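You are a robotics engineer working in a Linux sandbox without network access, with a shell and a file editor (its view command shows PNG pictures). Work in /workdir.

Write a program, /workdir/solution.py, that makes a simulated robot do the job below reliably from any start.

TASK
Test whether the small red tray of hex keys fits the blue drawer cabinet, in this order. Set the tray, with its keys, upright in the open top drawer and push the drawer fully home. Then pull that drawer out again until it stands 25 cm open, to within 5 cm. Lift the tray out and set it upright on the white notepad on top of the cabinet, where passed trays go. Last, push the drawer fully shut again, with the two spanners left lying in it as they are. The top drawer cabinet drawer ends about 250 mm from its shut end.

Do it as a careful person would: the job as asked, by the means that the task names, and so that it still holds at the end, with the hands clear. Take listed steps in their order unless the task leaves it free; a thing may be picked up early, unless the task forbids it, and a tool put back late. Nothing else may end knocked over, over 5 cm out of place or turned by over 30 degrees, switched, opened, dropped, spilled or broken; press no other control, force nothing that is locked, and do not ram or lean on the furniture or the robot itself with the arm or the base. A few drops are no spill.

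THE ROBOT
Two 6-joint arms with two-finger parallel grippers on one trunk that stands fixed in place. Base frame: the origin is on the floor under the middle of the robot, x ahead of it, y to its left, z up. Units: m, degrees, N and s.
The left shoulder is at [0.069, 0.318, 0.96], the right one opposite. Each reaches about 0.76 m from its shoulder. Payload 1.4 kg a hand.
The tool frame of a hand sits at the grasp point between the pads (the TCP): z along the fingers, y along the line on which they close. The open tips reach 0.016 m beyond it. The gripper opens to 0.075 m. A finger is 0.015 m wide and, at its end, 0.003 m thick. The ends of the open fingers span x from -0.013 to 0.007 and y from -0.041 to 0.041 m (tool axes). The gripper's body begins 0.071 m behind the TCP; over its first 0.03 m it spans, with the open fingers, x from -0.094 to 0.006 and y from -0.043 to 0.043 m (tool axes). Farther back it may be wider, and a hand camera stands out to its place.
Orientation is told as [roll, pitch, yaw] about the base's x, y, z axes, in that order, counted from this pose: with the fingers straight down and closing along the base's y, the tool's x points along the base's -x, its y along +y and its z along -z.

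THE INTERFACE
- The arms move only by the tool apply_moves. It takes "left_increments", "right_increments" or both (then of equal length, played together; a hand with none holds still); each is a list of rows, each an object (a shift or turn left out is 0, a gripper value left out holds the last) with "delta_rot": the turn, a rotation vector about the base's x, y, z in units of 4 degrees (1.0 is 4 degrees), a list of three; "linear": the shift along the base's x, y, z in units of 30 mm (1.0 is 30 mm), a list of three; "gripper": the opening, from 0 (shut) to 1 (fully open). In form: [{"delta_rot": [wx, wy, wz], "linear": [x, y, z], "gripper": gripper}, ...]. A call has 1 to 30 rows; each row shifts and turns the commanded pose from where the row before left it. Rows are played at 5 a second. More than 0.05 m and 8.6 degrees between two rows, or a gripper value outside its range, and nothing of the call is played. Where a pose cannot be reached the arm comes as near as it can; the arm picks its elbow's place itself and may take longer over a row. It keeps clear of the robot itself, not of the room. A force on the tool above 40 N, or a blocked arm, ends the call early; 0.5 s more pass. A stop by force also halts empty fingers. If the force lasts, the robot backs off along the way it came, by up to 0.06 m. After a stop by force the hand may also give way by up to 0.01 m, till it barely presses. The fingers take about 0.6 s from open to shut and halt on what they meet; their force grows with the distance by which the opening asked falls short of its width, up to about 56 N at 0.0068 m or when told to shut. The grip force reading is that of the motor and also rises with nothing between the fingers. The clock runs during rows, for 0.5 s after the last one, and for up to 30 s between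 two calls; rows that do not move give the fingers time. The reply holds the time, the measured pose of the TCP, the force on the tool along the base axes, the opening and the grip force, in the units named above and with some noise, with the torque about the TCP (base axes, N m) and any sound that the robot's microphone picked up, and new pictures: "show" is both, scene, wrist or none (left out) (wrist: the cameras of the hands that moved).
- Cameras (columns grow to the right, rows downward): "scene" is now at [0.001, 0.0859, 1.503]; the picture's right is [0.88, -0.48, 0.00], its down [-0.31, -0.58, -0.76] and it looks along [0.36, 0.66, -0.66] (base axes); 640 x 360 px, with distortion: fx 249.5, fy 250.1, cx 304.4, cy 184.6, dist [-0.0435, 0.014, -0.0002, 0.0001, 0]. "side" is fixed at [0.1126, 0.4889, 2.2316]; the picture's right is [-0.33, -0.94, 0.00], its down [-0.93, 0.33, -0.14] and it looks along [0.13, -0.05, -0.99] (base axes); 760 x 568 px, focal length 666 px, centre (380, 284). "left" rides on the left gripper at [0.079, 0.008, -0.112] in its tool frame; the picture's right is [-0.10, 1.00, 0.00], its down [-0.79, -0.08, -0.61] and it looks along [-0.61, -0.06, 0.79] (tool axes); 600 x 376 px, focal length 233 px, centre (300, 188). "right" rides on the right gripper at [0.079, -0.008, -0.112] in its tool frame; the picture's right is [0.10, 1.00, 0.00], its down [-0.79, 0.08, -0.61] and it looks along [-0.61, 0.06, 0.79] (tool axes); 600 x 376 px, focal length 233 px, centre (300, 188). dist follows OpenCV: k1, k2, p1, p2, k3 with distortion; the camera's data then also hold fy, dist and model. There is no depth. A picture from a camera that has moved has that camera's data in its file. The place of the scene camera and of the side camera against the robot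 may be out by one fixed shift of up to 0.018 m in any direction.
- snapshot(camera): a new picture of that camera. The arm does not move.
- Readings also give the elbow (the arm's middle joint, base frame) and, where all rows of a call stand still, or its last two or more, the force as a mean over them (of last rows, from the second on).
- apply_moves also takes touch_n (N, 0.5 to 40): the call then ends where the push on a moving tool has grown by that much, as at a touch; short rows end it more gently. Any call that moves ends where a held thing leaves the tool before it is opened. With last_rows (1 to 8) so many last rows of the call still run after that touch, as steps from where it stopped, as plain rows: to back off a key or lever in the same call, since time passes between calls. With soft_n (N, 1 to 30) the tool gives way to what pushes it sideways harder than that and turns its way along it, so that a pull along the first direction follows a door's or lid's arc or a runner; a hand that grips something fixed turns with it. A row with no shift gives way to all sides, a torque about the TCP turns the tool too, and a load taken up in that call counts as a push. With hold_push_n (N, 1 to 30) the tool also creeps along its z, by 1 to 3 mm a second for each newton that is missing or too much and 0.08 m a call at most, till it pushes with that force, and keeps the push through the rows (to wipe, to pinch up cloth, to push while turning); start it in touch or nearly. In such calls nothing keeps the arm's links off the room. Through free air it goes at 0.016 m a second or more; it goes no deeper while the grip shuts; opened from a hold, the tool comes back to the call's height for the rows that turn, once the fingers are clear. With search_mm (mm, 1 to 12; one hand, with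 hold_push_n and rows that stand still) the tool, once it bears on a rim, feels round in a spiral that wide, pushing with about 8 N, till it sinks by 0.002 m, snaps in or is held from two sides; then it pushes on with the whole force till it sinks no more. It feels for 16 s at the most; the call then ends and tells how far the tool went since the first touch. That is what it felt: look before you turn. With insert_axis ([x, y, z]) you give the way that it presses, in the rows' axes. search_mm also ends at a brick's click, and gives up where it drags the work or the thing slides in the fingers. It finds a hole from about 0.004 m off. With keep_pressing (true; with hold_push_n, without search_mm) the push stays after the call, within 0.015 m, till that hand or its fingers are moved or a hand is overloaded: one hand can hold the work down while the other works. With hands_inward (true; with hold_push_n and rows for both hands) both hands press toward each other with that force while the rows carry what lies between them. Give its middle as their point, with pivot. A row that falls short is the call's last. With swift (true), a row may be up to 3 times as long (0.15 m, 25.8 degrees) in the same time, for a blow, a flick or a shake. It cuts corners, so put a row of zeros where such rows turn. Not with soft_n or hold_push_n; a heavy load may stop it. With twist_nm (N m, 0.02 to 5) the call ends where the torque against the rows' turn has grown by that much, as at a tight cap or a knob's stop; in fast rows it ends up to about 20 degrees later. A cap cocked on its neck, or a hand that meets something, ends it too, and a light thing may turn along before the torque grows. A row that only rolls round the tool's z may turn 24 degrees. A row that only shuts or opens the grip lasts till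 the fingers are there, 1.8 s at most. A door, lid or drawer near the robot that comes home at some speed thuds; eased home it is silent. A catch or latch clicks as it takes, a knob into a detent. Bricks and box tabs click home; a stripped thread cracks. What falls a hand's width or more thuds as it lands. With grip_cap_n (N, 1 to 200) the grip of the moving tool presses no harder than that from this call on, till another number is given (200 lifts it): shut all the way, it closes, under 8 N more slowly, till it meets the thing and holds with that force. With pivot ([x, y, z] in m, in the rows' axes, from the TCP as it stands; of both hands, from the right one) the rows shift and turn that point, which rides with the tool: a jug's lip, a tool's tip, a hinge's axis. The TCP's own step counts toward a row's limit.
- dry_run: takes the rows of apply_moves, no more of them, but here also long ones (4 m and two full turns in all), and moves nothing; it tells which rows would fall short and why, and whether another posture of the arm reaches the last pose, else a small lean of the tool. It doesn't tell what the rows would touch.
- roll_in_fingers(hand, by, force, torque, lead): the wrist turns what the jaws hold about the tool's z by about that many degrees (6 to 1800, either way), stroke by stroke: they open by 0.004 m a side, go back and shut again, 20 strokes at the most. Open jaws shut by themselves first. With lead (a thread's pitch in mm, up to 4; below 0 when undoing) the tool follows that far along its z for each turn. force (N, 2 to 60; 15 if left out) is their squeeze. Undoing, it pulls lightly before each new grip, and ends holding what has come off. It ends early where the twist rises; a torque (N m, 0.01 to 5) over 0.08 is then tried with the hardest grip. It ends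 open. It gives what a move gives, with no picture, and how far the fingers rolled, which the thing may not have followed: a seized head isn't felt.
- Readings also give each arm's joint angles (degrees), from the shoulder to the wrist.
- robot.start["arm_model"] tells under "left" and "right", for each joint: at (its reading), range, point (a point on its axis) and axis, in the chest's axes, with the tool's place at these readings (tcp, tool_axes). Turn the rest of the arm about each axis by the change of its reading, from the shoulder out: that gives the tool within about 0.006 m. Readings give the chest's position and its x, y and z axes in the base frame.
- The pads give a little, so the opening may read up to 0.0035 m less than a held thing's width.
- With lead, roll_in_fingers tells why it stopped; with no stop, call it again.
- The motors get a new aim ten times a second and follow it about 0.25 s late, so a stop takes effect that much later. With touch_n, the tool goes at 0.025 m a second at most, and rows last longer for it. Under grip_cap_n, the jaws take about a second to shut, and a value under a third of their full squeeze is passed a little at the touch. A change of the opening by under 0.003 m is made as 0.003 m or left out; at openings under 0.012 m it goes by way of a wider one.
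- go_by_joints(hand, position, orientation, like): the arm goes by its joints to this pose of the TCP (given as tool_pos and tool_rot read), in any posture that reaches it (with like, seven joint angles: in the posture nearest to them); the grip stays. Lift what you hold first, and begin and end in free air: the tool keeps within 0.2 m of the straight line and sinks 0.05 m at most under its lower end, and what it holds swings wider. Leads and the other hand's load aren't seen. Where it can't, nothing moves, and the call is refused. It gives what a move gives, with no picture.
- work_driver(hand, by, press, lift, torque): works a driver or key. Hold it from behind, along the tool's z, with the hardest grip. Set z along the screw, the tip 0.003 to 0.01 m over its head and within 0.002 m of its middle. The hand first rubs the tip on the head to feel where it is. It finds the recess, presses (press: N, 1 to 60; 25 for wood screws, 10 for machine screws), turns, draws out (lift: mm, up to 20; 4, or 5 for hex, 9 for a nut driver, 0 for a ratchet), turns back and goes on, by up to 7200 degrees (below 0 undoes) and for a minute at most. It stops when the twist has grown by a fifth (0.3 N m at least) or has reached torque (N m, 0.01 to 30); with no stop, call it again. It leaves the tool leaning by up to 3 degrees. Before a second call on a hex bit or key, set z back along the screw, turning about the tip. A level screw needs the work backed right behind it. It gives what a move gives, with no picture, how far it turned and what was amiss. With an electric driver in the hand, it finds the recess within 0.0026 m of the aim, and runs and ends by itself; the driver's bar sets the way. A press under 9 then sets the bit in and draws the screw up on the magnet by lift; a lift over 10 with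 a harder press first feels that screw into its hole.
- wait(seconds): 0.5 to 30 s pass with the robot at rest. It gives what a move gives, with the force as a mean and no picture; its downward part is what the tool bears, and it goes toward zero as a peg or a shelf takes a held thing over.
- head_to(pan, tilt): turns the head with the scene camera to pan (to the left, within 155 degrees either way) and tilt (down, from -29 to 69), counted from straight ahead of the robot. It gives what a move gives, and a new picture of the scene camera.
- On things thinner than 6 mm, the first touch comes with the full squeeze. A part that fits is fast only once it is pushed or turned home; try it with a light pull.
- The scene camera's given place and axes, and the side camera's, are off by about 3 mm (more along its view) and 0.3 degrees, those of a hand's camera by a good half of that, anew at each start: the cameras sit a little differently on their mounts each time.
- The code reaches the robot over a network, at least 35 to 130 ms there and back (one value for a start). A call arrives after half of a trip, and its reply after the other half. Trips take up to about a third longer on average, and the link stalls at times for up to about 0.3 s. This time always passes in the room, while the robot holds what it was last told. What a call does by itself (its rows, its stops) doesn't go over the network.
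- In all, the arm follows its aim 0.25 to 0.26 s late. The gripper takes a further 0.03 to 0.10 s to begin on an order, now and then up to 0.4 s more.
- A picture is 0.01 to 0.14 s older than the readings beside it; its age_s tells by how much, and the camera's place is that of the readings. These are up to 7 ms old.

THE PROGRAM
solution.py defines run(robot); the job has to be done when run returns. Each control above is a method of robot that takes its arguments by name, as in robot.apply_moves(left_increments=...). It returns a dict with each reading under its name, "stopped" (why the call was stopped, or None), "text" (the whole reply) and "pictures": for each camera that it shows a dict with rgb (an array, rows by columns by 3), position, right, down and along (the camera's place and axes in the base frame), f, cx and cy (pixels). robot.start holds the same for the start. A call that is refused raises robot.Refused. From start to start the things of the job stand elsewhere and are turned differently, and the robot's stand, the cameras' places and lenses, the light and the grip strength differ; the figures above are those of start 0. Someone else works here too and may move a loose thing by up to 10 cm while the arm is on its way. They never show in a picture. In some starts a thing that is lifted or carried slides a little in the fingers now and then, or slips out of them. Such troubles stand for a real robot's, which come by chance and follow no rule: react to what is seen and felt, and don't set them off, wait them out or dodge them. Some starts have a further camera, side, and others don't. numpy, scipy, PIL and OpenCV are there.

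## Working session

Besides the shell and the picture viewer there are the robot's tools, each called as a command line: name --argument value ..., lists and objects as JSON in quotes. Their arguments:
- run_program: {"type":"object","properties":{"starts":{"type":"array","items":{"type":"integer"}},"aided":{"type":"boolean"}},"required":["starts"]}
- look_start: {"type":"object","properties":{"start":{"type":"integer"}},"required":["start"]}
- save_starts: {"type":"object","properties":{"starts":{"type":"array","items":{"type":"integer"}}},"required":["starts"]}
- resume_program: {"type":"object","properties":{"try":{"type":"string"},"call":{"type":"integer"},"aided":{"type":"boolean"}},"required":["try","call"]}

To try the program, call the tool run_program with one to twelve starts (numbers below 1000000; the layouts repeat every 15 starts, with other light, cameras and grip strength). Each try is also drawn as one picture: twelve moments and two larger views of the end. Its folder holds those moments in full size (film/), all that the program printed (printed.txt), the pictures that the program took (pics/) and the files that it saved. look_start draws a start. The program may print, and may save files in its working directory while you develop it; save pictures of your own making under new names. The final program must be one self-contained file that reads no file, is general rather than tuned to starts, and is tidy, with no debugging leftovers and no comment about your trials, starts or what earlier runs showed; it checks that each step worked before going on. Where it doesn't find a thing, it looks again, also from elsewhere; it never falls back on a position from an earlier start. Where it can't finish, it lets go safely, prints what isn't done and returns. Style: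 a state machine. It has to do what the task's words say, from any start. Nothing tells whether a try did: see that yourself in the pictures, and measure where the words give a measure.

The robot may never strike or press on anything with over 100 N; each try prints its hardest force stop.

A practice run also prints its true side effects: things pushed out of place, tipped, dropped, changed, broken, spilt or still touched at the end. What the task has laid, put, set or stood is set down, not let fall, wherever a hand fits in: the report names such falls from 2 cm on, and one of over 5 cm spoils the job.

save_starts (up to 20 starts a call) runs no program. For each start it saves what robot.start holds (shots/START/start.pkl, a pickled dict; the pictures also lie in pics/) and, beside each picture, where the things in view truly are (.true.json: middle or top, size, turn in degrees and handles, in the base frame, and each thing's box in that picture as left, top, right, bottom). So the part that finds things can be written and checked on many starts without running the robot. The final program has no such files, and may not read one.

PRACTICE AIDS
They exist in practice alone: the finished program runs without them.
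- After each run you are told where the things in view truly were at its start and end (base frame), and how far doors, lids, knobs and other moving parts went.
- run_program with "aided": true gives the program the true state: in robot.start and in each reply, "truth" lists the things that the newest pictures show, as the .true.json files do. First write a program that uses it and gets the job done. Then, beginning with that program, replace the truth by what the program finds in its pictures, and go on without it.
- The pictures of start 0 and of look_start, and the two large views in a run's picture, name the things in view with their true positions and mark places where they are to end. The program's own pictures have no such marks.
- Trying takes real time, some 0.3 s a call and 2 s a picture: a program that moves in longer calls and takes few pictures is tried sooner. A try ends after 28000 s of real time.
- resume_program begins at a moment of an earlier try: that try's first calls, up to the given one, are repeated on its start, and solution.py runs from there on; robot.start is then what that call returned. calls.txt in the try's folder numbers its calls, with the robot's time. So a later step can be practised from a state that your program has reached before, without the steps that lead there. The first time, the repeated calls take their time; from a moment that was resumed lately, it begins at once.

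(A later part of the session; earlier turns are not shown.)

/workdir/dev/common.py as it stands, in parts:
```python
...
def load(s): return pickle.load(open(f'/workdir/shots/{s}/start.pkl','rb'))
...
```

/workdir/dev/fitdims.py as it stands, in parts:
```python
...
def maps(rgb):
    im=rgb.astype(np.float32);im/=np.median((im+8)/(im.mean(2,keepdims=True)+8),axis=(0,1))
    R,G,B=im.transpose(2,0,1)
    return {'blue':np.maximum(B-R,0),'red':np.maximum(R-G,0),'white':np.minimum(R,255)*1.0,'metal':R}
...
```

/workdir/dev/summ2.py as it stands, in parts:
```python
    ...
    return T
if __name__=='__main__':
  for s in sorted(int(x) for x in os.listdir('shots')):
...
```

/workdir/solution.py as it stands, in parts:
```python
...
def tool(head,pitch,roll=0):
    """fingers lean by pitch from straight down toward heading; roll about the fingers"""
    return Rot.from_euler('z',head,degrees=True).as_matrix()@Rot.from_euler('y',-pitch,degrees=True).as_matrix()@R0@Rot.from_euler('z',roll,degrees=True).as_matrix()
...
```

View /workdir/dev/z.png

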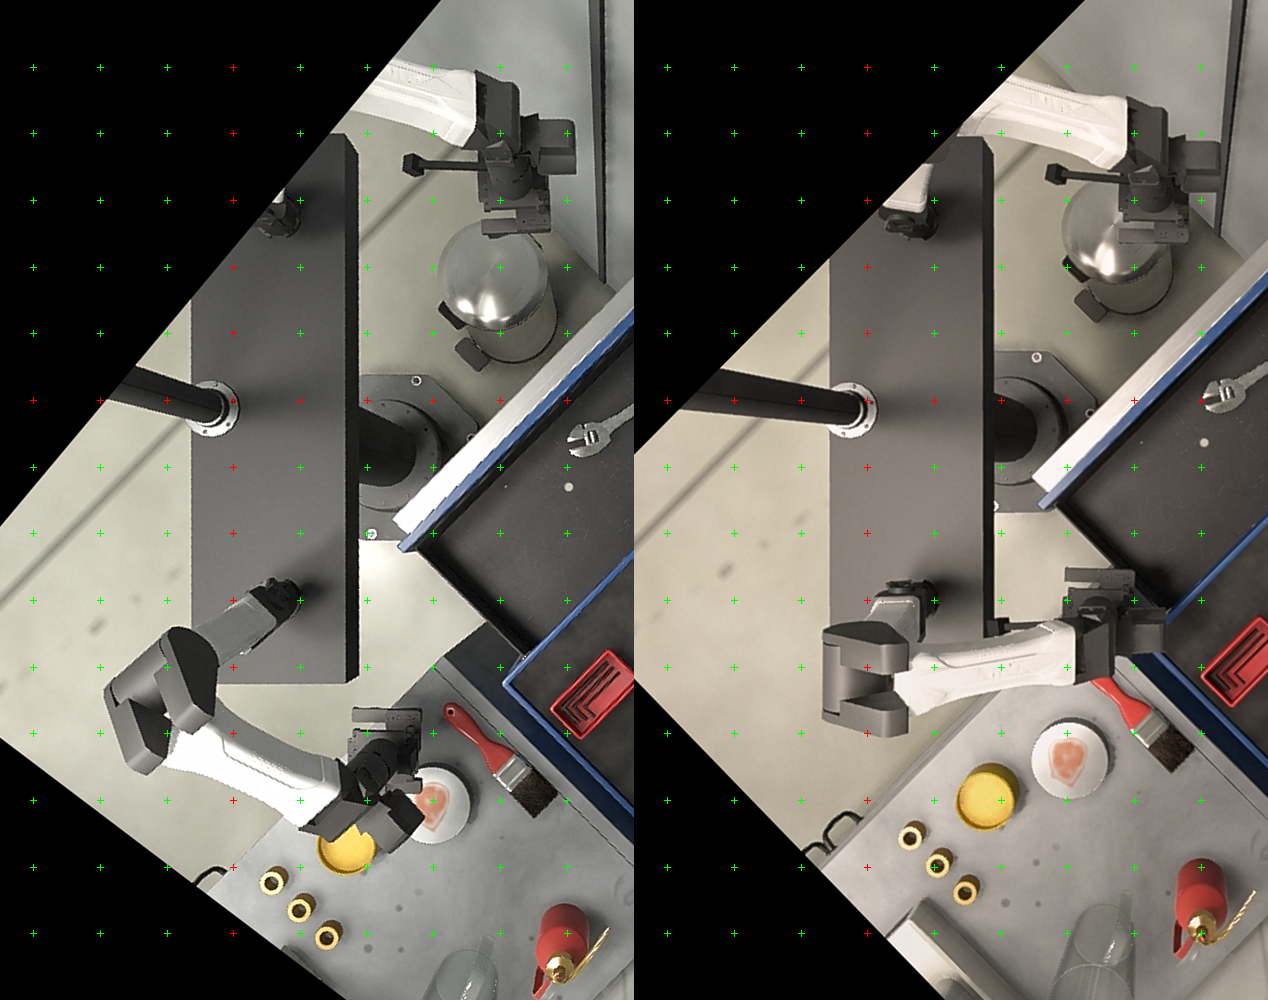

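```bash
cd /workdir; mkdir -p src; cat > src/a_geom.py <<'E'
import itertools

import cv2
import numpy as np
from scipy import ndimage, signal
from scipy.spatial.transform import Rotation

# ---------------------------------------------------------------------------------------------
# Sizes in metres. Cabinet frame: origin on the floor under the middle of the cabinet's front,
# x to the right along the front, y into the cabinet, z up.
# ---------------------------------------------------------------------------------------------
TOP_Z, RIM_Z, BEAM_Z = 0.960, 0.970, 0.925
HALF_WIDTH, DEPTH, RIM = 0.340, 0.460, 0.0085
FRONT_HALF, FRONT_THICK, FRONT_Z = 0.317, 0.0135, (0.821, 0.920)
RAIL_HALF, RAIL_OUT, RAIL_Z = 0.292, 0.034, (0.895, 0.918)
INSIDE_HALF, FLOOR_Z, SIDE_Z = 0.300, 0.837, 0.912
TRAY = np.array([0.120, 0.064, 0.018])
PAD = np.array([0.105, 0.148, 0.008])
TEST_OPENING = 0.25

UP = np.array([0.0, 0.0, 1.0])
FINGERS_DOWN = np.diag([-1.0, 1.0, -1.0])
MAX_GAP = 0.075
TIP = 0.016


class Trouble(Exception):
    """A step cannot be carried out as things stand."""


def unit(v):
    return v / np.maximum(np.linalg.norm(v, axis=-1, keepdims=True), 1e-12)


def dot(a, b):
    return (a * b).sum(-1)


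def wrap(angle, period=360.0):
    return (angle + period / 2) % period - period / 2


def turn(axis, degrees):
    """Rotation matrices about a coordinate axis; degrees may be an array."""
    a = np.radians(np.asarray(degrees, float))
    i, j = (axis + 1) % 3, (axis + 2) % 3
    m = np.zeros(a.shape + (3, 3))
    m[..., axis, axis] = 1
    m[..., i, i] = m[..., j, j] = np.cos(a)
    m[..., j, i], m[..., i, j] = np.sin(a), -np.sin(a)
    return m


def frame(position=(0, 0, 0), rotation=np.eye(3)):
    """Homogeneous transforms from positions and rotation matrices, broadcast together."""
    position, rotation = np.asarray(position, float), np.asarray(rotation, float)
    t = np.zeros(np.broadcast_shapes(position.shape[:-1], rotation.shape[:-2]) + (4, 4))
    t[..., :3, :3], t[..., :3, 3], t[..., 3, 3] = rotation, position, 1
    return t


def flat(x, y, z, yaw):
    """A level frame."""
    return frame(np.stack(np.broadcast_arrays(x, y, z), -1), turn(2, yaw))


def invert(t):
    r = np.swapaxes(t[..., :3, :3], -1, -2)
    return frame(-(r @ t[..., :3, 3:])[..., 0], r)


def apply(t, points):
    return np.asarray(points, float) @ np.swapaxes(t[..., :3, :3], -1, -2) + t[..., None, :3, 3]


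def shifted(t, shift):
    return frame(t[..., :3, 3] + shift, t[..., :3, :3])


def place_of(t):
    return t[..., :3, 3]


def yaw_of(t):
    return np.degrees(np.arctan2(t[..., 1, 0], t[..., 0, 0]))


def bearing(v):
    return np.degrees(np.arctan2(v[..., 1], v[..., 0]))


def rotation_between(a, b):
    """The rotation vector, in degrees and base axes, that turns frame a into frame b."""
    return Rotation.from_matrix(b[..., :3, :3] @ np.swapaxes(a[..., :3, :3], -1, -2)).as_rotvec(degrees=True)


def blend(a, b, fractions):
    """Frames along the straight way from a to b."""
    f = np.asarray(fractions, float)[:, None]
    return frame(place_of(a) + f * (place_of(b) - place_of(a)),
                 Rotation.from_rotvec(f * rotation_between(a, b), degrees=True).as_matrix() @ a[:3, :3])


def hand_axes(heading, lean, roll=0.0):
    """Fingers leaning from straight down toward a heading, then rolled about themselves."""
    return turn(2, heading) @ turn(1, -np.asarray(lean, float)) @ FINGERS_DOWN @ turn(2, roll)


def grid(*axes):
    return [g.ravel() for g in np.meshgrid(*axes, indexing="ij")]


class Box:
    def __init__(self, pose, low, high, colour=None, part=None):
        self.pose, self.colour, self.part = pose, colour, part
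        self.low, self.high = np.minimum(low, high).astype(float), np.maximum(low, high).astype(float)

    def distance(self, points):
        local = (points - self.pose[:3, 3]) @ self.pose[:3, :3]
        d = np.maximum(self.low - local, local - self.high)
        return np.linalg.norm(np.maximum(d, 0), axis=-1) + np.minimum(d.max(-1), 0)

    def hit(self, origin, rays):
        """The distance along each ray to the box, infinite where it is missed."""
        start = (origin - self.pose[:3, 3]) @ self.pose[:3, :3]
        d = rays @ self.pose[:3, :3]
        d = np.where(np.abs(d) < 1e-9, 1e-9, d)
        a, b = (self.low - start) / d, (self.high - start) / d
        near, far = np.minimum(a, b).max(-1), np.maximum(a, b).min(-1)
        return np.where((near < far) & (near > 0), near, np.inf)


def slab(pose, size, colour=None, part=None):
    """A box that stands centred on its frame."""
    return Box(pose, size * [-0.5, -0.5, 0], size * [0.5, 0.5, 1], colour, part)


def cabinet_boxes(cabinet, opening):
    def fixed(low, high, colour="blue"):
        return Box(cabinet, low, high, colour, "cabinet")

    def sliding(low, high, colour):
        return Box(cabinet @ frame([0, -opening, 0]), low, high, colour, "drawer")

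    w, lip = HALF_WIDTH, 0.003
    boxes = [
        fixed([-w, 0, BEAM_Z], [w, DEPTH, TOP_Z - 1e-4]),
        fixed([-w + RIM, RIM, BEAM_Z + 0.01], [w - RIM, DEPTH - RIM, TOP_Z], "dark"),
        fixed([-w, DEPTH - RIM, BEAM_Z], [w, DEPTH, RIM_Z]),
        fixed([-w, 0, 0], [w, DEPTH, FRONT_Z[0] - 0.003]),
        fixed([-RAIL_HALF, -RAIL_OUT, 0], [RAIL_HALF, 0, FRONT_Z[0] - 0.01], None),
        sliding([-FRONT_HALF, 0, FRONT_Z[0]], [FRONT_HALF, FRONT_THICK, FRONT_Z[1]], "blue"),
        sliding([-RAIL_HALF, -RAIL_OUT, RAIL_Z[1] - lip], [RAIL_HALF, 0, RAIL_Z[1]], "metal"),
        sliding([-RAIL_HALF, -RAIL_OUT, RAIL_Z[0]], [RAIL_HALF, lip - RAIL_OUT, RAIL_Z[1]], "metal"),
        sliding([-INSIDE_HALF, FRONT_THICK, FRONT_Z[0] + 0.004], [INSIDE_HALF, 0.42, FLOOR_Z], "dark"),
    ]
    for s in (-1, 1):
        boxes += [
            fixed([s * w, 0, BEAM_Z], [s * (w - RIM), DEPTH, RIM_Z]),
            fixed([s * w, 0, 0], [s * (FRONT_HALF + 0.003), DEPTH, BEAM_Z]),
            sliding([s * INSIDE_HALF, FRONT_THICK, FLOOR_Z - 0.01], [s * (INSIDE_HALF + 0.004), 0.42, SIDE_Z], "dark"),
        ]
    return boxes


E
cat > src/b_kin.py <<'E'
# ---------------------------------------------------------------------------------------------
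# The arms: kinematics and the room that they take up
# ---------------------------------------------------------------------------------------------
UPPER_ARM, FOREARM, FOREARM_BEND, HAND_LINK = 0.264, 0.25224, 13.76, 0.074
WRIST_TO_TCP = np.array([0.044, 0.0, 0.1663])
TRUNK = [Box(np.eye(4), [-0.07, -0.41, 0.0], [0.17, 0.41, 0.90]),
         Box(np.eye(4), [-0.07, -0.04, 0.0], [0.01, 0.04, 1.6]),
         Box(np.eye(4), [-0.12, -0.13, 1.42], [0.12, 0.13, 1.7])]


def finger_points(gap, side):
    """Points on the edges of one finger, in the tool frame, from its end to its root."""
    points = []
    for f in (0.0, 0.15, 0.3, 0.5, 0.75, 1.0):
        z = TIP - 0.082 * f
        points += [[0.007, side * gap / 2, z], [0.007, side * (gap / 2 + 0.003 + 0.024 * f), z],
                   [-0.011 - 0.08 * f, side * gap / 2, z], [-0.011 - 0.08 * f, side * (gap / 2 + 0.003 + 0.01 * f), z]]
    return np.array(points)


PALM_POINTS = np.array(list(itertools.product((-0.094, -0.044, 0.006), (-0.05, 0.0, 0.05), (-0.071, -0.1))))
HAND_BALLS = np.array([[0.086, 0.009, -0.1215, 0.0145], [0.086, -0.009, -0.1215, 0.0145], [0.05, 0, -0.1215, 0.008],
                       [0.015, 0, -0.1215, 0.008], [-0.088, 0, -0.108, 0.018], [-0.044, 0, -0.12, 0.032],
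                       [-0.044, 0, -0.15, 0.032], [-0.044, 0, -0.18, 0.034]])


class Kinematics:
    """Six angles in degrees, counted alike for both arms: swing, shoulder, elbow, wrist pitch, wrist yaw, roll."""

    def __init__(self, start, side):
        model = start["arm_model"][side]
        self.joints = [i for i, (low, high) in enumerate(model["range"]) if high > low]
        self.signs = np.array([-1, 1, 1, 1, -1, -1] if side == "left" else [1] * 6)
        self.limits = np.sort([self.angles(ends) for ends in np.transpose(model["range"])], axis=0)
        swing, shoulder = np.add(model["point"][:2], start["chest position"])
        self.base = np.array([swing[0], swing[1], shoulder[2]])
        self.offset = np.linalg.norm((shoulder - swing)[:2])

    def angles(self, reading):
        return (np.asarray(reading, float)[self.joints] - [0, 0, 0, 0, 90, 0]) * self.signs

    def chain(self, q):
        """The tool's frame, the shoulder, elbow and wrist, and the wrist's outer motor."""
        swing, shoulder, elbow, pitch, yaw, roll = np.moveaxis(np.radians(q)[..., None], -2, 0)
        out = np.cos(swing) * [1, 0, 0] + np.sin(swing) * [0, 1, 0]

        def along(angle):
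            return np.sin(angle) * out + np.cos(angle) * UP

        joints = [self.base + self.offset * out]
        joints.append(joints[0] + UPPER_ARM * along(shoulder))
        joints.append(joints[1] + FOREARM * along(shoulder + elbow - np.radians(FOREARM_BEND)))
        link, axis = along(shoulder + elbow + pitch), along(shoulder + elbow + pitch + np.pi / 2)
        z = np.cos(yaw) * link - np.sin(yaw) * np.cross(UP, out)
        x = np.cos(roll) * axis + np.sin(roll) * np.cross(z, axis)
        axes = np.stack([x, np.cross(z, x), z], -1)
        centre = joints[2] + HAND_LINK * link
        return frame(centre + axes @ WRIST_TO_TCP, axes), joints, centre - 0.06 * axis - 0.015 * link

    def forward(self, q):
        return self.chain(q)[0]

    def inverse(self, tool):
        """The angles for a tool frame, and how much farther the arm could stretch there."""
        centre = place_of(tool) - tool[..., :3, :3] @ WRIST_TO_TCP - self.base
        out = unit(centre * [1, 1, 0])
        x, z = tool[..., :3, 0], tool[..., :3, 2]
        link = wrap(np.arctan2(dot(z, out), z[..., 2]) - 0.75 * np.pi, 2 * np.pi) + 0.75 * np.pi
        axis = np.cos(link)[..., None] * out - np.sin(link)[..., None] * UP
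        r = dot(centre, out) - self.offset - HAND_LINK * np.sin(link)
        h = centre[..., 2] - HAND_LINK * np.cos(link)
        bend = np.arccos(np.clip((r * r + h * h - UPPER_ARM ** 2 - FOREARM ** 2) / (2 * UPPER_ARM * FOREARM), -1, 1))
        shoulder = np.arctan2(r, h) - np.arctan2(FOREARM * np.sin(bend), UPPER_ARM + FOREARM * np.cos(bend))
        elbow = bend + np.radians(FOREARM_BEND)
        q = np.stack([np.arctan2(out[..., 1], out[..., 0]), shoulder, elbow, link - shoulder - elbow,
                      -np.arcsin(np.clip(dot(z, np.cross(UP, out)), -1, 1)),
                      np.arctan2(dot(x, np.cross(z, axis)), dot(x, axis))], -1)
        return np.degrees(q), UPPER_ARM + FOREARM - np.hypot(r, h)

    def ease(self, tool):
        """How far a tool frame lies within reach: in metres of stretch, a degree of joint range counting 2 mm."""
        q, stretch = self.inverse(tool)
        return np.minimum(stretch, 0.002 * np.minimum(q - self.limits[0], self.limits[1] - q).min(-1))

    def balls(self, q, gap, fingers=1.0):
        """Centres and radii that cover the arm; fingers below 1 leaves out that much of their ends."""
        tool, (shoulder, elbow, wrist), motor = self.chain(q)
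        skip = int(round(24 * (1 - fingers)))
        corners = np.vstack([finger_points(gap, 1)[skip:], finger_points(gap, -1)[skip:], PALM_POINTS])
        links = [motor] + [elbow + f * (wrist - elbow) for f in np.linspace(0, 1, 6)]
        links += [elbow + f * (shoulder - elbow) for f in (0.2, 0.4, 0.6)]
        centres = np.concatenate([apply(tool, np.vstack([corners, HAND_BALLS[:, :3]])), np.stack(links, -2)], -2)
        return centres, np.concatenate([np.zeros(len(corners)), HAND_BALLS[:, 3], np.full(len(links), 0.042)])

    def clearance(self, q, boxes, gap=MAX_GAP, fingers=1.0):
        centres, radii = self.balls(q, gap, fingers)
        return np.min([(box.distance(centres) - radii).min(-1) for box in boxes], axis=0)


E
cat > dev/e2.py <<'E'
import pickle
class TArm(Kinematics):
    def __init__(s,robot,side):
        super().__init__(robot.start,side);s.r=robot;s.side=side;s.last=robot.start;s.aim=s.meas();s.g=1.0;s.log=[]
    def meas(s):
        return frame(s.last[s.side+'_tool_pos'],Rotation.from_euler('xyz',s.last[s.side+'_tool_rot'],degrees=True).as_matrix()@FINGERS_DOWN)
    def rep(s,tag):
        m=s.meas();L=s.last;k=s.side+'_'
        print(f"{tag:10s} t={L['clock']:.1f} pos",np.round(place_of(m),4),'err',np.round((place_of(m)-place_of(s.aim))*1000,1),'dq',np.round(s.inverse(m)[0]-s.inverse(s.aim)[0],1),'F',L.get(k+'mean force',L[k+'contact_force']),'gap',L[k+'finger_gap'],L[k+'grip_force'],'q',np.round(s.inverse(m)[0]).astype(int))
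        ex=[l for l in L['text'].split('\n') if not l.startswith(('left_','right_','chest','head','clock','right joints','left joints','stops so'))]
        if ex: print('   TEXT',ex)
    def play(s,poses,g=None,hold=1,tag='',**kw):
        if g is not None: s.g=g
        P=np.concatenate([s.aim[None],poses])
        rows=[{'linear':(d/.03).tolist(),'delta_rot':(w/4).tolist(),'gripper':s.g} for d,w in zip(np.diff(place_of(P),axis=0),rotation_between(P[:-1],P[1:]))]+[{'gripper':s.g}]*hold
        for i in range(0,len(rows),30):
            s.last=s.r.apply_moves(**{s.side+'_increments':rows[i:i+30]},**kw)
            if s.last['stopped']: break
        s.aim=P[-1]
        s.rep(tag)
        if 'now the measured' in s.last['text']: s.aim=s.meas()
        s.log.append((tag,s.aim,{k:v for k,v in s.last.items() if k!='pictures'}))
    def line(s,T,step=0.025,**kw):
        n=max(1,int(np.ceil(max(np.linalg.norm(place_of(T)-place_of(s.aim))/step,np.linalg.norm(rotation_between(s.aim,T))/6))))
        P=blend(s.aim,T,np.arange(1,n+1)/n);assert kw.pop('force',0) or s.ease(P).min()>0,s.ease(P)
        s.play(P,**kw)
    def route(s,T,boxes):
        q0=s.inverse(s.aim)[0];q1=s.inverse(T)[0];gap=s.g*MAX_GAP
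        need=min(0.03,s.clearance(np.array([q0,q1]),boxes,gap).min()-0.003)
        def vias(T,q):
            c=[shifted(T,UP*h-b*T[:3,2]) for h,b in((.06,0),(.12,0),(.12,.06),(.18,.05),(0,.06))]
            return [q]+[s.inverse(t)[0] for t in c if s.ease(t)>0.004]
        best=None
        for a in vias(s.aim,q0):
            for b in vias(T,q1):
                for up in(0,20,40):
                    W=np.array([q0,a,(a+b)/2-[0,up,0,0,0,0],b,q1]);cost=np.abs(np.diff(W,axis=0)).max(1).sum()
                    if best and cost>=best[0]: continue
                    Q=np.vstack([np.linspace(x,y,int(np.abs(x-y).max()/3.5)+2)[1:] for x,y in zip(W,W[1:]) if np.abs(x-y).max()>1e-6])
                    if s.clearance(Q,boxes,gap).min()>=need: best=(cost,Q)
        return None if best is None else s.forward(best[1])
    def snap(s,name,cam=None):
        r=s.r.snapshot(camera=cam or s.side)
        pickle.dump({'pic':list(r['pictures'].values())[0],'last':{k:v for k,v in s.last.items() if k!='pictures'},'aim':s.aim,'side':s.side,'truth':r.get('truth'),'start':{k:v for k,v in s.r.start.items() if k!='pictures'}},open(name+'.pkl','wb'))
        return r
def world(robot):
    T={t['name']:t for t in robot.start['truth']}
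    ins=T['top drawer cabinet drawer inside']; dr=T['top drawer cabinet drawer']
    C=flat(*dr['handles'][0][:2],0,ins['yaw'])@frame([0,dr['now']+.032,0])
    tr=T['hex key tray'];pd=T['notepad']
    return C,flat(*tr['centre'][:2],TOP_Z,tr['yaw']),flat(*pd['centre'][:2],TOP_Z,pd['yaw'])
def setup(robot):
    C,tray,pad=world(robot)
    arms={k:TArm(robot,k) for k in('left','right')}
    side=min(arms,key=lambda k:np.linalg.norm(arms[k].base-place_of(tray)));a=arms[side];l=arms['left' if side=='right' else 'right']
    for x in (a,l):
        x.line(shifted(x.aim,UP*.105),tag='up')
    return C,tray,pad,a,l
def park(x,boxes,sw):
    x.play(x.route(x.forward(np.array([sw,-45,115,70,0,0.])),boxes),tag='park')
E
cat > dev/e3.py <<'E'
def run(robot):
    C,tray,pad,a,l=setup(robot)
    boxes=cabinet_boxes(C,.25)+TRUNK+[slab(tray,TRAY),slab(pad,PAD)]+[Box(C,[.35,-.15,0],[1.5,.5,.93]),Box(C,[.42,.25,0],[1.5,.5,1.05])]
    sg=1 if l.side=='left' else -1
    park(l,boxes,sg*40);park(a,boxes,-sg*50)
    d=apply(C,[[0,.1,.95]])[0]-[0,0,1.49]
    robot.head_to(pan=float(bearing(d)),tilt=float(np.degrees(np.arctan2(-d[2],np.hypot(*d[:2])))))
    a.snap('s0','scene')
    y=yaw_of(C);L=[]
    rad=lambda p:bearing(p-a.base)
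    tp=place_of(tray);pp=place_of(pad);e=unit((pp-a.base)*[1,1,0])
    for off,hd,ln in(([.06,-.02,.08],90,45),([.058,0,.045],90,40),([.09,0,.08],180,45),([.06,0,.045],180,50),([.06,-.04,.09],135,30),([.06,-.04,.07],120,55)):
        L.append(frame(apply(tray,[off])[0],hand_axes(y+hd,ln)))
    for r,h,ln in((.55,.12,50),(.6,.07,52)):
        L.append(frame(a.base*[1,1,0]+r*e+[0,0,.96+h],hand_axes(rad(pp),ln)))
    for ro in(90,-90): L.append(frame(a.base*[1,1,0]+.62*e+[0,0,1.02],hand_axes(rad(pp),62,ro)))
    for p,hd,ln,ro in(([.12,-.09,1.0],180,50,0),([.11,-.09,.92],180,50,0),([.15,-.12,.95],150,10,0),([0,-.33,.907],120,88,90),([0,-.33,.907],120,88,-90),([0.1,-.32,.907],125,85,-90),([0.1,-.32,.907],125,85,90)):
        L.append(C@frame(p,hand_axes(hd,ln,ro)))
    for i,T in enumerate(L):
        if a.ease(T)<0.006 or a.clearance(a.inverse(T)[0],boxes)<0.012: print(i,'skip',a.ease(T),a.clearance(a.inverse(T)[0],boxes));continue
        P=a.route(T,boxes)
        if P is None: print(i,'no route');continue
        a.play(P,tag=f'p{i}',hold=3);a.snap(f'w{i:02d}')
    pickle.dump(a.log,open('log.pkl','wb'))
E
cat src/a_geom.py src/b_kin.py dev/e2.py dev/e3.py > solution.py
```

```text
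(no output)
```

run_program --starts '[1,0,3]' --aided true

```text
start 1: the program ran to its end; ended at 100 s after 38 calls; force stops 0; side effects: none; picture: runs/005_start1/film.png
truly, at the start (base frame, m): hex key tray middle [0.579, -0.374, 0.969], turned -135.0 degrees; top drawer cabinet drawer inside top [0.643, -0.077, 0.837], turned -135.0 degrees; top drawer cabinet drawer middle [0.577, -0.011, 0.863], slid to 0.25 (shut 0.0, open 0.375); notepad middle [0.774, -0.262, 0.964], turned -170.0 degrees; paint brush middle [0.403, -0.474, 0.868], turned -45.0 degrees; blank flange middle [0.304, -0.544, 0.871], turned -135.0 degrees; 6 mm hex key middle [0.575, -0.373, 0.967], turned -135.0 degrees; 5 mm hex key middle [0.585, -0.375, 0.966], turned -135.0 degrees; 4 mm hex key middle [0.595, -0.376, 0.966], turned -135.0 degrees; adjustable spanner middle [0.603, 0.062, 0.845], turned -147.0 degrees; grease tin middle [0.177, -0.601, 0.877], turned -135.0 degrees; spanner middle [0.678, -0.105, 0.841], turned -103.0 degrees; bronze bush middle [0.057, -0.665, 0.87], turned -135.0 degrees
truly, at the end (base frame, m): hex key tray middle [0.579, -0.373, 0.969], turned -135.0 degrees; top drawer cabinet drawer inside top [0.643, -0.077, 0.837], turned -135.0 degrees; top drawer cabinet drawer middle [0.577, -0.011, 0.863], slid to 0.25 (shut 0.0, open 0.375); notepad middle [0.774, -0.262, 0.964], turned -170.0 degrees; adjustable spanner middle [0.603, 0.062, 0.845], turned -147.0 degrees; spanner middle [0.678, -0.105, 0.841], turned -103.0 degrees
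truly, parts that move: top drawer cabinet drawer slides from 0 (shut) to 375 (open) mm: 250 at the start, 250 to 250 on the way, 250 at the end; second drawer cabinet drawer slides from 0 (shut) to 375 (open) mm: 0 at the start, 0 to 0 on the way, 0 at the end; third drawer cabinet drawer slides from 0 (shut) to 375 (open) mm: 0 at the start, 0 to 0 on the way, 0 at the end; fourth drawer cabinet drawer slides from 0 (shut) to 375 (open) mm: 0 at the start, 0 to 0 on the way, 0 at the end
 q [-49 -45 115  70   0   0]
p0         t=19.4 pos [ 0.5185 -0.4028  1.0406] err [-3.9 -0.5  0.6] dq [-0.2 -0.7  0.6  0.3 -0.5 -0.4] F [-6.51, -0.25, -3.29] gap 0.075 0.1 q [-6 19 76 48 26 29]
1 skip 0.0630567394134619 0.010243775642290526
p2         t=27.1 pos [ 0.5142 -0.4369  1.0425] err [-1.2  0.7  2.5] dq [ 0.2 -0.7  0.4 -0.2  0.6  0.2] F [-5.1, 4.23, -3.11] gap 0.075 0.1 q [-27  38  44  80 -42 -65]
p3         t=29.6 pos [ 0.5361 -0.4207  0.9994] err [-0.5 -4.3 -5.6] dq [-0.4  0.7 -0.1  0.1  0.4 -0.1] F [6.57, -4.7, 2.15] gap 0.075 0.1 q [-25  35  61  62 -45 -60]
p4         t=34.2 pos [ 0.5091 -0.3901  1.0429] err [ 0.8 -2.  -7.1] dq [-0.2  0.6  0.6 -0.4 -0.1 -0.3] F [1.33, -0.9, -1.2] gap 0.075 0.0 q [-13  27  58  66  -6 -11]
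p5         t=38.8 pos [ 0.5085 -0.3892  1.0271] err [ 0.2 -1.1 -2.9] dq [-0.2  0.7 -0.8  1.  -0.3 -0.4] F [4.57, -1.71, 1.61] gap 0.075 0.0 q [-10   4 104  18   4   3]
p6         t=43.4 pos [ 0.6083 -0.2732  1.0847] err [-0.7 -2.4  4.7] dq [-0.3 -0.6  0.1 -0.2 -0.   0.2] F [-8.31, -0.97, -4.7] gap 0.075 0.0 q [ 3 30 54 45  0  0]
p7         t=45.6 pos [ 0.657  -0.2709  1.0338] err [-2.  -2.8  3.8] dq [-0.3 -0.7  0.4  0.1 -0.   0. ] F [-0.63, -0.23, 0.32] gap 0.075 0.0 q [ 3 40 52 36  0  0]
p8         t=52.2 pos [ 0.6812 -0.2683  1.0209] err [ 2.3 -1.2  0.9] dq [ 0.   0.3 -0.4 -0.3  0.5 -0.4] F [5.67, -0.03, 1.58] gap 0.0749 0.1 q [-2 33 82  3 -4 87]
p9         t=64.7 pos [ 0.6778 -0.2698  1.0227] err [-1.1 -2.7  2.7] dq [-0.3 -0.6  0.5 -0.4 -0.3  0.4] F [-5.03, -1.26, -0.3] gap 0.075 0.0 q [  8  32  83   3   4 -87]
p10        t=70.1 pos [ 0.5189 -0.119   1.0082] err [ 4.  -0.4  8.2] dq [ 0.1 -0.4 -0.6 -0.4  0.8 -0. ] F [0.77, -0.48, 1.71] gap 0.075 0.1 q [ 16  16  91  25 -21 -20]
p11        t=72.7 pos [ 0.5219 -0.1134  0.9266] err [-0.1 -1.9  6.6] dq [-0.1 -1.1  0.3  0.1  0.4 -0.1] F [0.44, -0.19, 2.01] gap 0.075 0.1 q [ 17  21 103   8 -21 -19]
p12        t=78.1 pos [ 0.4729 -0.1206  0.953 ] err [ 0.4 -2.   3. ] dq [-0.3 -0.8  0.6 -0.4 -0.2 -0.4] F [-7.34, -3.94, -2.79] gap 0.075 0.1 q [23 43 50 76  1  8]
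p13        t=87.8 pos [0.4304 0.135  0.9121] err [ 0.3 -0.9  5.1] dq [-0.1 -0.8  0.2  0.7  0.1  0.9] F [-0.43, 0.58, 2.2] gap 0.075 0.1 q [ 66  54  96 -48  80 103]
p14        t=100.3 pos [0.4312 0.1326 0.9118] err [ 1.1 -3.3  4.8] dq [-0.2 -1.   1.8 -3.  -0.1 -1.6] F [-2.66, -5.18, 2.23] gap 0.075 0.0 q [ 67  70  61 -30  82 -78]
15 skip 0.01718769459043588 0.0016270874884625336
16 skip 0.009877629725150059 -0.008245549691176711

start 0: the program ran to its end; ended at 42 s after 20 calls; force stops 0; side effects: none; picture: runs/005_start0/film.png
truly, at the start (base frame, m): hex key tray middle [0.434, 0.687, 0.969], turned -45.0 degrees; top drawer cabinet drawer inside top [0.218, 0.784, 0.837], turned -45.0 degrees; top drawer cabinet drawer middle [0.152, 0.718, 0.863], slid to 0.25 (shut 0.0, open 0.375); notepad middle [0.301, 0.895, 0.964], turned -91.0 degrees; adjustable spanner middle [0.079, 0.744, 0.845], turned -57.0 degrees; spanner middle [0.247, 0.82, 0.841], turned -13.0 degrees; 6 mm hex key middle [0.433, 0.683, 0.967], turned -45.0 degrees; 5 mm hex key middle [0.435, 0.693, 0.966], turned -45.0 degrees; 4 mm hex key middle [0.436, 0.703, 0.966], turned -45.0 degrees; second drawer cabinet drawer middle [0.329, 0.895, 0.755], slid to 0.0 (shut 0.0, open 0.375); third drawer cabinet drawer middle [0.329, 0.895, 0.647], slid to 0.0 (shut 0.0, open 0.375); paint brush middle [0.615, 0.544, 0.868], turned 45.0 degrees
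truly, at the end (base frame, m): hex key tray middle [0.434, 0.687, 0.969], turned -45.0 degrees; top drawer cabinet drawer inside top [0.218, 0.784, 0.837], turned -45.0 degrees; top drawer cabinet drawer middle [0.152, 0.718, 0.863], slid to 0.25 (shut 0.0, open 0.375); notepad middle [0.301, 0.895, 0.964], turned -91.0 degrees; 6 mm hex key middle [0.433, 0.683, 0.967], turned -45.0 degrees; 5 mm hex key middle [0.435, 0.693, 0.966], turned -45.0 degrees; 4 mm hex key middle [0.436, 0.703, 0.966], turned -45.0 degrees; adjustable spanner middle [0.079, 0.744, 0.845], turned -57.0 degrees; spanner middle [0.247, 0.82, 0.841], turned -13.0 degrees; second drawer cabinet drawer middle [0.329, 0.895, 0.755], slid to 0.0 (shut 0.0, open 0.375); paint brush middle [0.615, 0.544, 0.868], turned 45.0 degrees; third drawer cabinet drawer middle [0.329, 0.895, 0.647], slid to 0.0 (shut 0.0, open 0.375)
truly, parts that move: top drawer cabinet drawer slides from 0 (shut) to 375 (open) mm: 250 at the start, 250 to 250 on the way, 250 at the end; second drawer cabinet drawer slides from 0 (shut) to 375 (open) mm: 0 at the start, 0 to 0 on the way, 0 at the end; third drawer cabinet drawer slides from 0 (shut) to 375 (open) mm: 0 at the start, 0 to 0 on the way, 0 at the end
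up         t=1.8 pos [0.1891 0.6258 0.9919] err [ 0.5 -0.8 -4.7] dq [-0.1  0.5  0.5 -0.3  0.  -0.2] F [0.5, -1.0, -0.3] gap 0.075 0.0 q [62 22 76 82  0 62]
up         t=3.5 pos [ 0.3983 -0.3019  0.9841] err [-0.3  0.2 -5.5] dq [ 0.   0.4  0.8 -0.6  0.   0. ] F [-0.3, -0.6, -1.4] gap 0.075 0.1 q [ 0 25 73 82  0  0]
park       t=8.3 pos [ 0.1862 -0.4032  1.0755] err [0.5 2.1 0.8] dq [ 0.8  0.1 -0.4  0.4  0.2  0.1] F [0.4, 0.3, 2.3] gap 0.075 0.1 q [-39 -45 115  70   0   0]
park       t=13.1 pos [0.1639 0.4266 1.0757] err [-1.5  1.2  1. ] dq [ 0.8  0.2 -0.4  0.3  0.4  0.8] F [1.4, 0.5, 1.3] gap 0.075 0.0 q [ 51 -45 115  70   0   1]
p0         t=19.9 pos [0.4581 0.6299 1.0395] err [-4.2 -0.5 -0.5] dq [ 0.3 -0.4  0.3  0.6  0.3  0.3] F [-5.28, -3.55, -3.21] gap 0.075 0.0 q [39 25 69 42 -4 -4]
1 skip 0.040677799018440985 0.010243775642290526
2 skip -0.12270542440606858 0.010542804847134378
3 skip -0.10036814011979833 -0.0071113031928612454
4 skip -0.023546247925856356 0.04595952662271959
p5         t=23.1 pos [0.4482 0.6162 1.0248] err [ 0.1 -0.1 -5.2] dq [ 0.   0.4  0.3 -0.2  0.3  0.4] F [4.41, 3.2, 1.56] gap 0.075 0.2 q [ 30  21  83  32 -35 -29]
p6         t=26.7 pos [0.2661 0.8073 1.0849] err [-0.4 -2.5  4.9] dq [-0.2 -0.7  0.   0.3 -0.5 -0.3] F [-3.02, -7.57, -4.36] gap 0.075 0.0 q [68 30 54 45 -1  0]
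p7         t=28.7 pos [0.2841 0.8515 1.0337] err [-1.2 -4.7  3.7] dq [-0.1 -1.1  0.9  0.4 -0.1 -0. ] F [-2.3, -5.64, -1.82] gap 0.075 0.0 q [68 39 53 36  0  0]
8 skip 0.060999488306749214 0.008729077484639254
9 skip 0.060999488306749214 0.008729077484639254
p10        t=35.1 pos [0.2619 0.6566 1.0042] err [1.3 0.7 4.2] dq [ 0.1 -0.7  0.  -0.7  0.3  0.6] F [0.38, 0.78, 1.5] gap 0.075 0.1 q [ 47  26  73  78 -50 -87]
p11        t=37.5 pos [0.2572 0.6619 0.9238] err [ 3.7 -1.1  3.8] dq [-0.4 -0.7  0.  -0.2  0.3 -0. ] F [0.88, 0.02, 1.79] gap 0.075 0.1 q [ 48  27  89  59 -50 -85]
p12        t=41.6 pos [0.2609 0.6126 0.9442] err [ 0.3 -0.9 -5.8] dq [-0.2  0.5  0.6 -0.5 -0.1 -0.1] F [1.36, 0.15, -1.28] gap 0.075 0.1 q [ 59  23  84  67  -7 -46]
13 skip -0.17633539352565702 -0.025615939167533096
14 skip -0.06204720318503689 -0.023344665178956468
15 skip -0.2415422005360541 -0.09119526034868994
16 skip -0.22064950353214113 -0.11316996723725856

start 3: the program ran to its end; ended at 97 s after 38 calls; force stops 0; side effects: none; picture: runs/005_start3/film.png
truly, at the start (base frame, m): hex key tray middle [0.563, -0.346, 0.969], turned -135.0 degrees; top drawer cabinet drawer inside top [0.643, -0.148, 0.837], turned -135.0 degrees; top drawer cabinet drawer middle [0.577, -0.082, 0.863], slid to 0.25 (shut 0.0, open 0.375); notepad middle [0.82, -0.293, 0.964], turned 174.0 degrees; blank flange middle [0.304, -0.615, 0.871], turned -135.0 degrees; grease tin middle [0.177, -0.672, 0.877], turned -135.0 degrees; paint brush middle [0.403, -0.544, 0.868], turned -45.0 degrees; bronze bush middle [0.057, -0.735, 0.87], turned -135.0 degrees; bronze bush middle [0.099, -0.778, 0.87], turned -135.0 degrees; 6 mm hex key middle [0.558, -0.346, 0.967], turned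 -135.0 degrees; 5 mm hex key middle [0.569, -0.347, 0.966], turned -135.0 degrees; adjustable spanner middle [0.603, -0.009, 0.845], turned -147.0 degrees; 4 mm hex key middle [0.579, -0.349, 0.966], turned -135.0 degrees; measuring jug middle [0.361, -0.884, 0.932], turned 65.0 degrees; oil can middle [0.523, -0.792, 0.953], turned -125.0 degrees
truly, at the end (base frame, m): hex key tray middle [0.561, -0.346, 0.969], turned -136.0 degrees; top drawer cabinet drawer inside top [0.643, -0.148, 0.837], turned -135.0 degrees; top drawer cabinet drawer middle [0.577, -0.082, 0.863], slid to 0.25 (shut 0.0, open 0.375); notepad middle [0.82, -0.293, 0.964], turned 174.0 degrees; adjustable spanner middle [0.603, -0.009, 0.845], turned -147.0 degrees; spanner middle [0.678, -0.176, 0.841], turned -103.0 degrees; 6 mm hex key middle [0.557, -0.345, 0.967], turned -136.0 degrees; 5 mm hex key middle [0.567, -0.347, 0.966], turned -136.0 degrees; 4 mm hex key middle [0.577, -0.348, 0.966], turned -136.0 degrees
truly, parts that move: top drawer cabinet drawer slides from 0 (shut) to 375 (open) mm: 250 at the start, 250 to 250 on the way, 250 at the end; second drawer cabinet drawer slides from 0 (shut) to 375 (open) mm: 0 at the start, 0 to 0 on the way, 0 at the end; third drawer cabinet drawer slides from 0 (shut) to 375 (open) mm: 0 at the start, 0 to 0 on the way, 0 at the end
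45 115  70  -1  -1]
p0         t=18.5 pos [ 0.5035 -0.3756  1.0425] err [-2.9 -1.3  2.5] dq [-0.4 -0.4 -0.2  0.8 -0.5 -0.3] F [-5.12, -0.91, -3.13] gap 0.0749 0.1 q [-2 15 80 49 28 33]
1 skip 0.076943685806808 0.010243775642290526
p2         t=25.9 pos [ 0.4988 -0.4081  1.0406] err [-0.6  1.5  0.6] dq [ 0.3 -0.6  0.7 -0.6  0.6  0.8] F [-4.47, 3.26, -3.05] gap 0.0749 0.1 q [-24  28  60  72 -41 -61]
p3         t=28.4 pos [ 0.5212 -0.3918  0.9991] err [ 0.6 -3.4 -5.9] dq [-0.2  0.8 -0.2  0.1  0.5 -0.1] F [5.64, -4.05, 1.71] gap 0.0749 0.1 q [-22  28  73  55 -44 -57]
p4         t=32.9 pos [ 0.4933 -0.3608  1.0429] err [ 1.  -0.7 -7.1] dq [-0.2  0.6  0.6 -0.4 -0.3 -0.3] F [0.16, -0.83, -1.95] gap 0.0749 0.0 q [-9 22 67 63 -5 -8]
p5         t=36.9 pos [ 0.4935 -0.3607  1.0272] err [ 1.2 -0.6 -2.8] dq [-0.   0.8 -0.6  0.5  0.  -0.3] F [4.57, -0.61, 1.19] gap 0.0749 0.1 q [ -6   0 109  18   8   5]
p6         t=41.4 pos [ 0.6086 -0.2976  1.0847] err [-1.1 -2.6  4.7] dq [-0.2 -0.9  0.8 -0.7  0.2  0.3] F [-7.73, -0.61, -4.36] gap 0.0749 0.1 q [ 0 30 55 44  0  0]
p7         t=43.5 pos [ 0.6563 -0.297   1.0328] err [-3.4 -2.5  2.8] dq [-0.2 -0.6  0.1  0.8  0.3  0.3] F [-7.92, -0.13, -3.14] gap 0.0749 0.0 q [ 0 40 52 37  0  0]
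p8         t=49.9 pos [ 0.6813 -0.295   1.0165] err [ 1.6 -0.7 -3.5] dq [ 0.1  0.6 -0.7  0.6  0.7 -0.6] F [7.99, 0.06, 1.09] gap 0.0749 0.1 q [-5 33 82  4 -4 87]
p9         t=62.2 pos [ 0.6781 -0.2955  1.0264] err [-1.6 -1.2  6.4] dq [-0.2 -0.9  0.5 -0.3 -0.6  0.4] F [-6.14, -1.05, -0.82] gap 0.0749 0.1 q [  6  32  83   3   4 -87]
p10        t=67.0 pos [ 0.5185 -0.1912  1.0084] err [ 3.6 -1.6  8.4] dq [-0.  -0.6 -0.4 -0.5  0.6 -0.3] F [-0.59, -0.26, 0.91] gap 0.0749 0.0 q [  6  14  94  28 -28 -28]
p11        t=69.5 pos [ 0.523  -0.1829  0.9275] err [ 1.  -0.4  7.5] dq [-0.  -0.8 -0.4  0.5  0.1 -0.4] F [0.02, -1.01, 2.15] gap 0.0749 0.0 q [  7  19 105  12 -28 -27]
p12        t=74.4 pos [ 0.4728 -0.1901  0.9531] err [ 0.3 -0.5  3.1] dq [-0.1 -0.7  0.5 -0.4 -0.2 -0.1] F [-3.08, -1.01, -0.99] gap 0.0749 0.0 q [15 36 62 71  0  0]
p13        t=84.5 pos [0.4315 0.0666 0.9147] err [1.4 1.7 7.7] dq [-0.  -1.2 -0.5  2.1  0.   1.1] F [0.2, -0.01, 2.48] gap 0.0749 0.0 q [ 61  46 115 -62  76  99]
p14        t=96.7 pos [0.4315 0.0638 0.9133] err [ 1.4 -1.1  6.3] dq [-0.2 -1.2  0.5  0.4 -0.3  0.7] F [-2.39, -5.31, 2.28] gap 0.0749 0.1 q [ 64  57  89 -46  78 -79]
15 skip 0.02349095983765298 0.0016270874884626377
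16 skip 0.023197851984746734 -0.008245549691176905
```

```bash
cd /workdir; cat > src/c_see.py <<'E'
# ---------------------------------------------------------------------------------------------
# Seeing: the things are coloured boxes whose outlines are fitted to the pictures
# ---------------------------------------------------------------------------------------------
class View:
    """One picture, its colour maps and its camera."""

    def __init__(self, picture):
        self.pose = frame(picture["position"], Rotation.from_matrix(
            np.column_stack([picture["right"], picture["down"], picture["along"]])).as_matrix())
        self.focal = np.array([picture["f"], picture.get("fy", picture["f"])])
        self.centre = np.array([picture["cx"], picture["cy"]]) - 0.5
        self.dist = np.array(picture["dist"] if picture.get("dist") is not None else np.zeros(5), float)
        rgb = picture["rgb"].astype(np.float32)
        self.size = np.array(rgb.shape[1::-1])
        rgb /= np.median((rgb + 8) / (rgb.mean(2, keepdims=True) + 8), axis=(0, 1))
        r, g, b = rgb.transpose(2, 0, 1)
        self.maps = {"red": np.maximum(r - g, 0), "blue": np.maximum(b - r, 0), "white": rgb.min(2)}
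        r, g, b = cv2.GaussianBlur(rgb, (0, 0), 0.8).transpose(2, 0, 1)
        self.light = (r + g + b) / 3
        self.masks = {"red": (r - np.maximum(g, b)) / (r + g + 30) > 0.16,
                      "blue": (b - r) / (b + r + 30) > 0.18}
        self.hidden = np.zeros(self.light.shape, np.uint8)

    def bend(self, xy):
        k1, k2, p1, p2, k3 = self.dist
        x, y = xy[..., 0], xy[..., 1]
        r2 = np.minimum(x * x + y * y, 4.0)
        g = 1 + r2 * (k1 + r2 * (k2 + r2 * k3))
        return np.stack([x * g + 2 * p1 * x * y + p2 * (r2 + 2 * x * x),
                         y * g + p1 * (r2 + 2 * y * y) + 2 * p2 * x * y], -1)

    def project(self, points, pose=None):
        pose = self.pose if pose is None else pose
        local = (points - pose[:3, 3]) @ pose[:3, :3]
        return self.bend(local[..., :2] / np.maximum(local[..., 2:], 1e-3)) * self.focal + self.centre

    def rays(self, pixels):
        seen = (pixels - self.centre) / self.focal
        xy = seen
        for _ in range(8):
            xy = xy + seen - self.bend(xy)
        return unit(np.concatenate([xy, np.ones_like(xy[..., :1])], -1) @ self.pose[:3, :3].T)

    def on_level(self, pixels, z):
        rays = self.rays(np.asarray(pixels, float))
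        return place_of(self.pose) + rays * (z - self.pose[2, 3]) / np.minimum(rays[..., 2:], -1e-3)

    def sample(self, image, pixels, order=1):
        return ndimage.map_coordinates(image, [pixels[..., 1], pixels[..., 0]], order=order, output=np.float32)

    def shows(self, pixels):
        inside = ((pixels > 2) & (pixels < self.size - 3)).all(-1)
        return inside & (self.sample(self.hidden, pixels, 0) == 0)

    def hide(self, points, margin):
        """Marks the convex shape of these points as covered by the robot."""
        local = (points - self.pose[:3, 3]) @ self.pose[:3, :3]
        points = points[local[:, 2] > 0.01]
        if len(points) >= 3:
            hull = cv2.convexHull(np.clip(self.project(points), -5000, 5000).astype(np.int32))
            cv2.fillConvexPoly(self.hidden, hull, 1)
            cv2.polylines(self.hidden, [hull], True, 1, 2 * margin)


def first_hit(boxes, origin, rays):
    distances = np.array([box.hit(origin, rays) for box in boxes])
    colours = np.array([box.colour or "" for box in boxes])[distances.argmin(0)]
    nearest = distances.min(0)
    return nearest, np.where(np.isfinite(nearest), colours, "")


def outline(view, boxes, colours):
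    """Visible points where one of the colours borders on something else.

    Gives the points, the parts that they belong to, their colours and the outward normals in the picture."""
    origin, points, tangents, parts = place_of(view.pose), [], [], []
    for box in boxes:
        size = box.high - box.low
        if box.colour is None:
            continue
        for axis, a, b in itertools.product(range(3), (0, 1), (0, 1)):
            count = max(2, int(size[axis] / (0.003 if box.colour in ("red", "white") else 0.008)))
            f = np.zeros((count, 3))
            f[:, axis], f[:, (axis + 1) % 3], f[:, (axis + 2) % 3] = (np.arange(count) + 0.5) / count, a, b
            points.append(apply(box.pose, box.low + f * size))
            tangents.append(np.tile(box.pose[:3, axis], (count, 1)))
            parts += [box.part] * count
    points, tangents, parts = np.vstack(points), np.vstack(tangents), np.array(parts)
    keep = (points[:, 2] > FRONT_Z[0]) & view.shows(view.project(points))
    points, tangents, parts = points[keep], tangents[keep], parts[keep]
    rays = unit(points - origin)
    across = unit(np.cross(rays, tangents))
    (depth_a, side_a), (depth_b, side_b), (_, far_a), (_, far_b) = (
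        first_hit(boxes, origin, rays + s * across) for s in (3e-4, -3e-4, 2 / view.focal[0], -2 / view.focal[0]))
    usable = np.abs(np.minimum(depth_a, depth_b) - np.linalg.norm(points - origin, axis=1)) < 0.003
    usable &= (side_a != side_b) & (side_a == far_a) & (side_b == far_b)
    colour = np.full(len(points), "", "U5")
    for name in reversed(colours):
        colour[usable & ((side_a == name) | (side_b == name))] = name
    normals = unit(view.project(points + 1e-4 * across) - view.project(points))
    normals *= np.where(side_b == colour, 1, -1)[:, None]
    keep = colour != ""
    return points[keep], parts[keep], colour[keep], normals[keep]


def find_edges(view, pixels, colours, normals, reach):
    """Where each colour really ends along its normal, within reach pixels; NaN where it does not."""
    steps = np.arange(-reach - 2, reach + 2.01, 0.25 if reach < 6 else 0.5)
    lines = pixels[:, None] + steps[:, None] * normals[:, None]
    levels = np.zeros(lines.shape[:2], np.float32)
    for name in set(colours):
        levels[colours == name] = view.sample(view.maps[name], lines[colours == name])
    spacing = steps[1] - steps[0]
    fall = -ndimage.gaussian_filter1d(levels, 0.8 / spacing, axis=1, order=1) / spacing
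    best = (fall * np.exp(-0.5 * (steps / reach) ** 2)).argmax(1)
    rows = np.arange(len(best))
    found = lines[rows, best]
    good = (fall[rows, best] > np.where(colours == "white", 12, 3.5)) & view.shows(found) & (np.abs(steps[best]) <= reach)
    return np.where(good[:, None], found, np.nan)


E
cat > dev/ov.py <<'E'
import sys,pickle,glob
src=''.join(open(f'/workdir/src/{f}').read() for f in ('a_geom.py','b_kin.py','c_see.py'))+open('/workdir/dev/e2.py').read()
exec(src)
class Rb: pass
def loadw(f):
    d=pickle.load(open(f,'rb'));r=Rb();r.start=d['start'];C,tray,pad=world(r)
    return d,C,tray,pad
def draw(view,rgb,boxes,gamma=.7):
    im=(255*(rgb[...,::-1]/255.)**gamma).astype(np.uint8).copy()
    P,parts,col,N=outline(view,boxes,['red','white','blue'])
    for p,c in zip(view.project(P),col):
        cv2.circle(im,tuple(np.round(p).astype(int)),0,{'red':(0,255,0),'white':(255,0,255),'blue':(0,255,255)}[c],1)
    im[(cv2.morphologyEx(view.hidden,cv2.MORPH_GRADIENT,np.ones((2,2),np.uint8))>0)]=(255,128,0)
    return im
def montage(ims,cols,out):
    h=max(i.shape[0] for i in ims);w=max(i.shape[1] for i in ims);M=np.zeros(((len(ims)+cols-1)//cols*h,cols*w,3),np.uint8)
    for k,i in enumerate(ims): M[k//cols*h:k//cols*h+i.shape[0],k%cols*w:k%cols*w+i.shape[1]]=i
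    cv2.imwrite(out,M)
def meas(L,side): return frame(L[side+'_tool_pos'],Rotation.from_euler('xyz',L[side+'_tool_rot'],degrees=True).as_matrix()@FINGERS_DOWN)
if __name__=='__main__':
    ims=[]
    for f in sorted(glob.glob(sys.argv[1]+'/w*.pkl'))[:15]:
        d,C,tray,pad=loadw(f);v=View(d['pic'])
        T=meas(d['last'],d['side']);g=d['last'][d['side']+'_finger_gap']
        for s in(1,-1): v.hide(apply(T,finger_points(g,s)),3)
        v.hide(apply(T,PALM_POINTS),3)
        im=draw(v,d['pic']['rgb'],cabinet_boxes(C,.25)+[slab(tray,TRAY,'red','tray'),slab(pad,PAD,'white','pad')])
        cv2.putText(im,f[-7:-4],(3,14),0,.5,(0,255,0));ims.append(im)
    montage(ims,3,'/workdir/dev/z.png')
E
python3 dev/ov.py runs/005_start1
```

```text
(no output)
```

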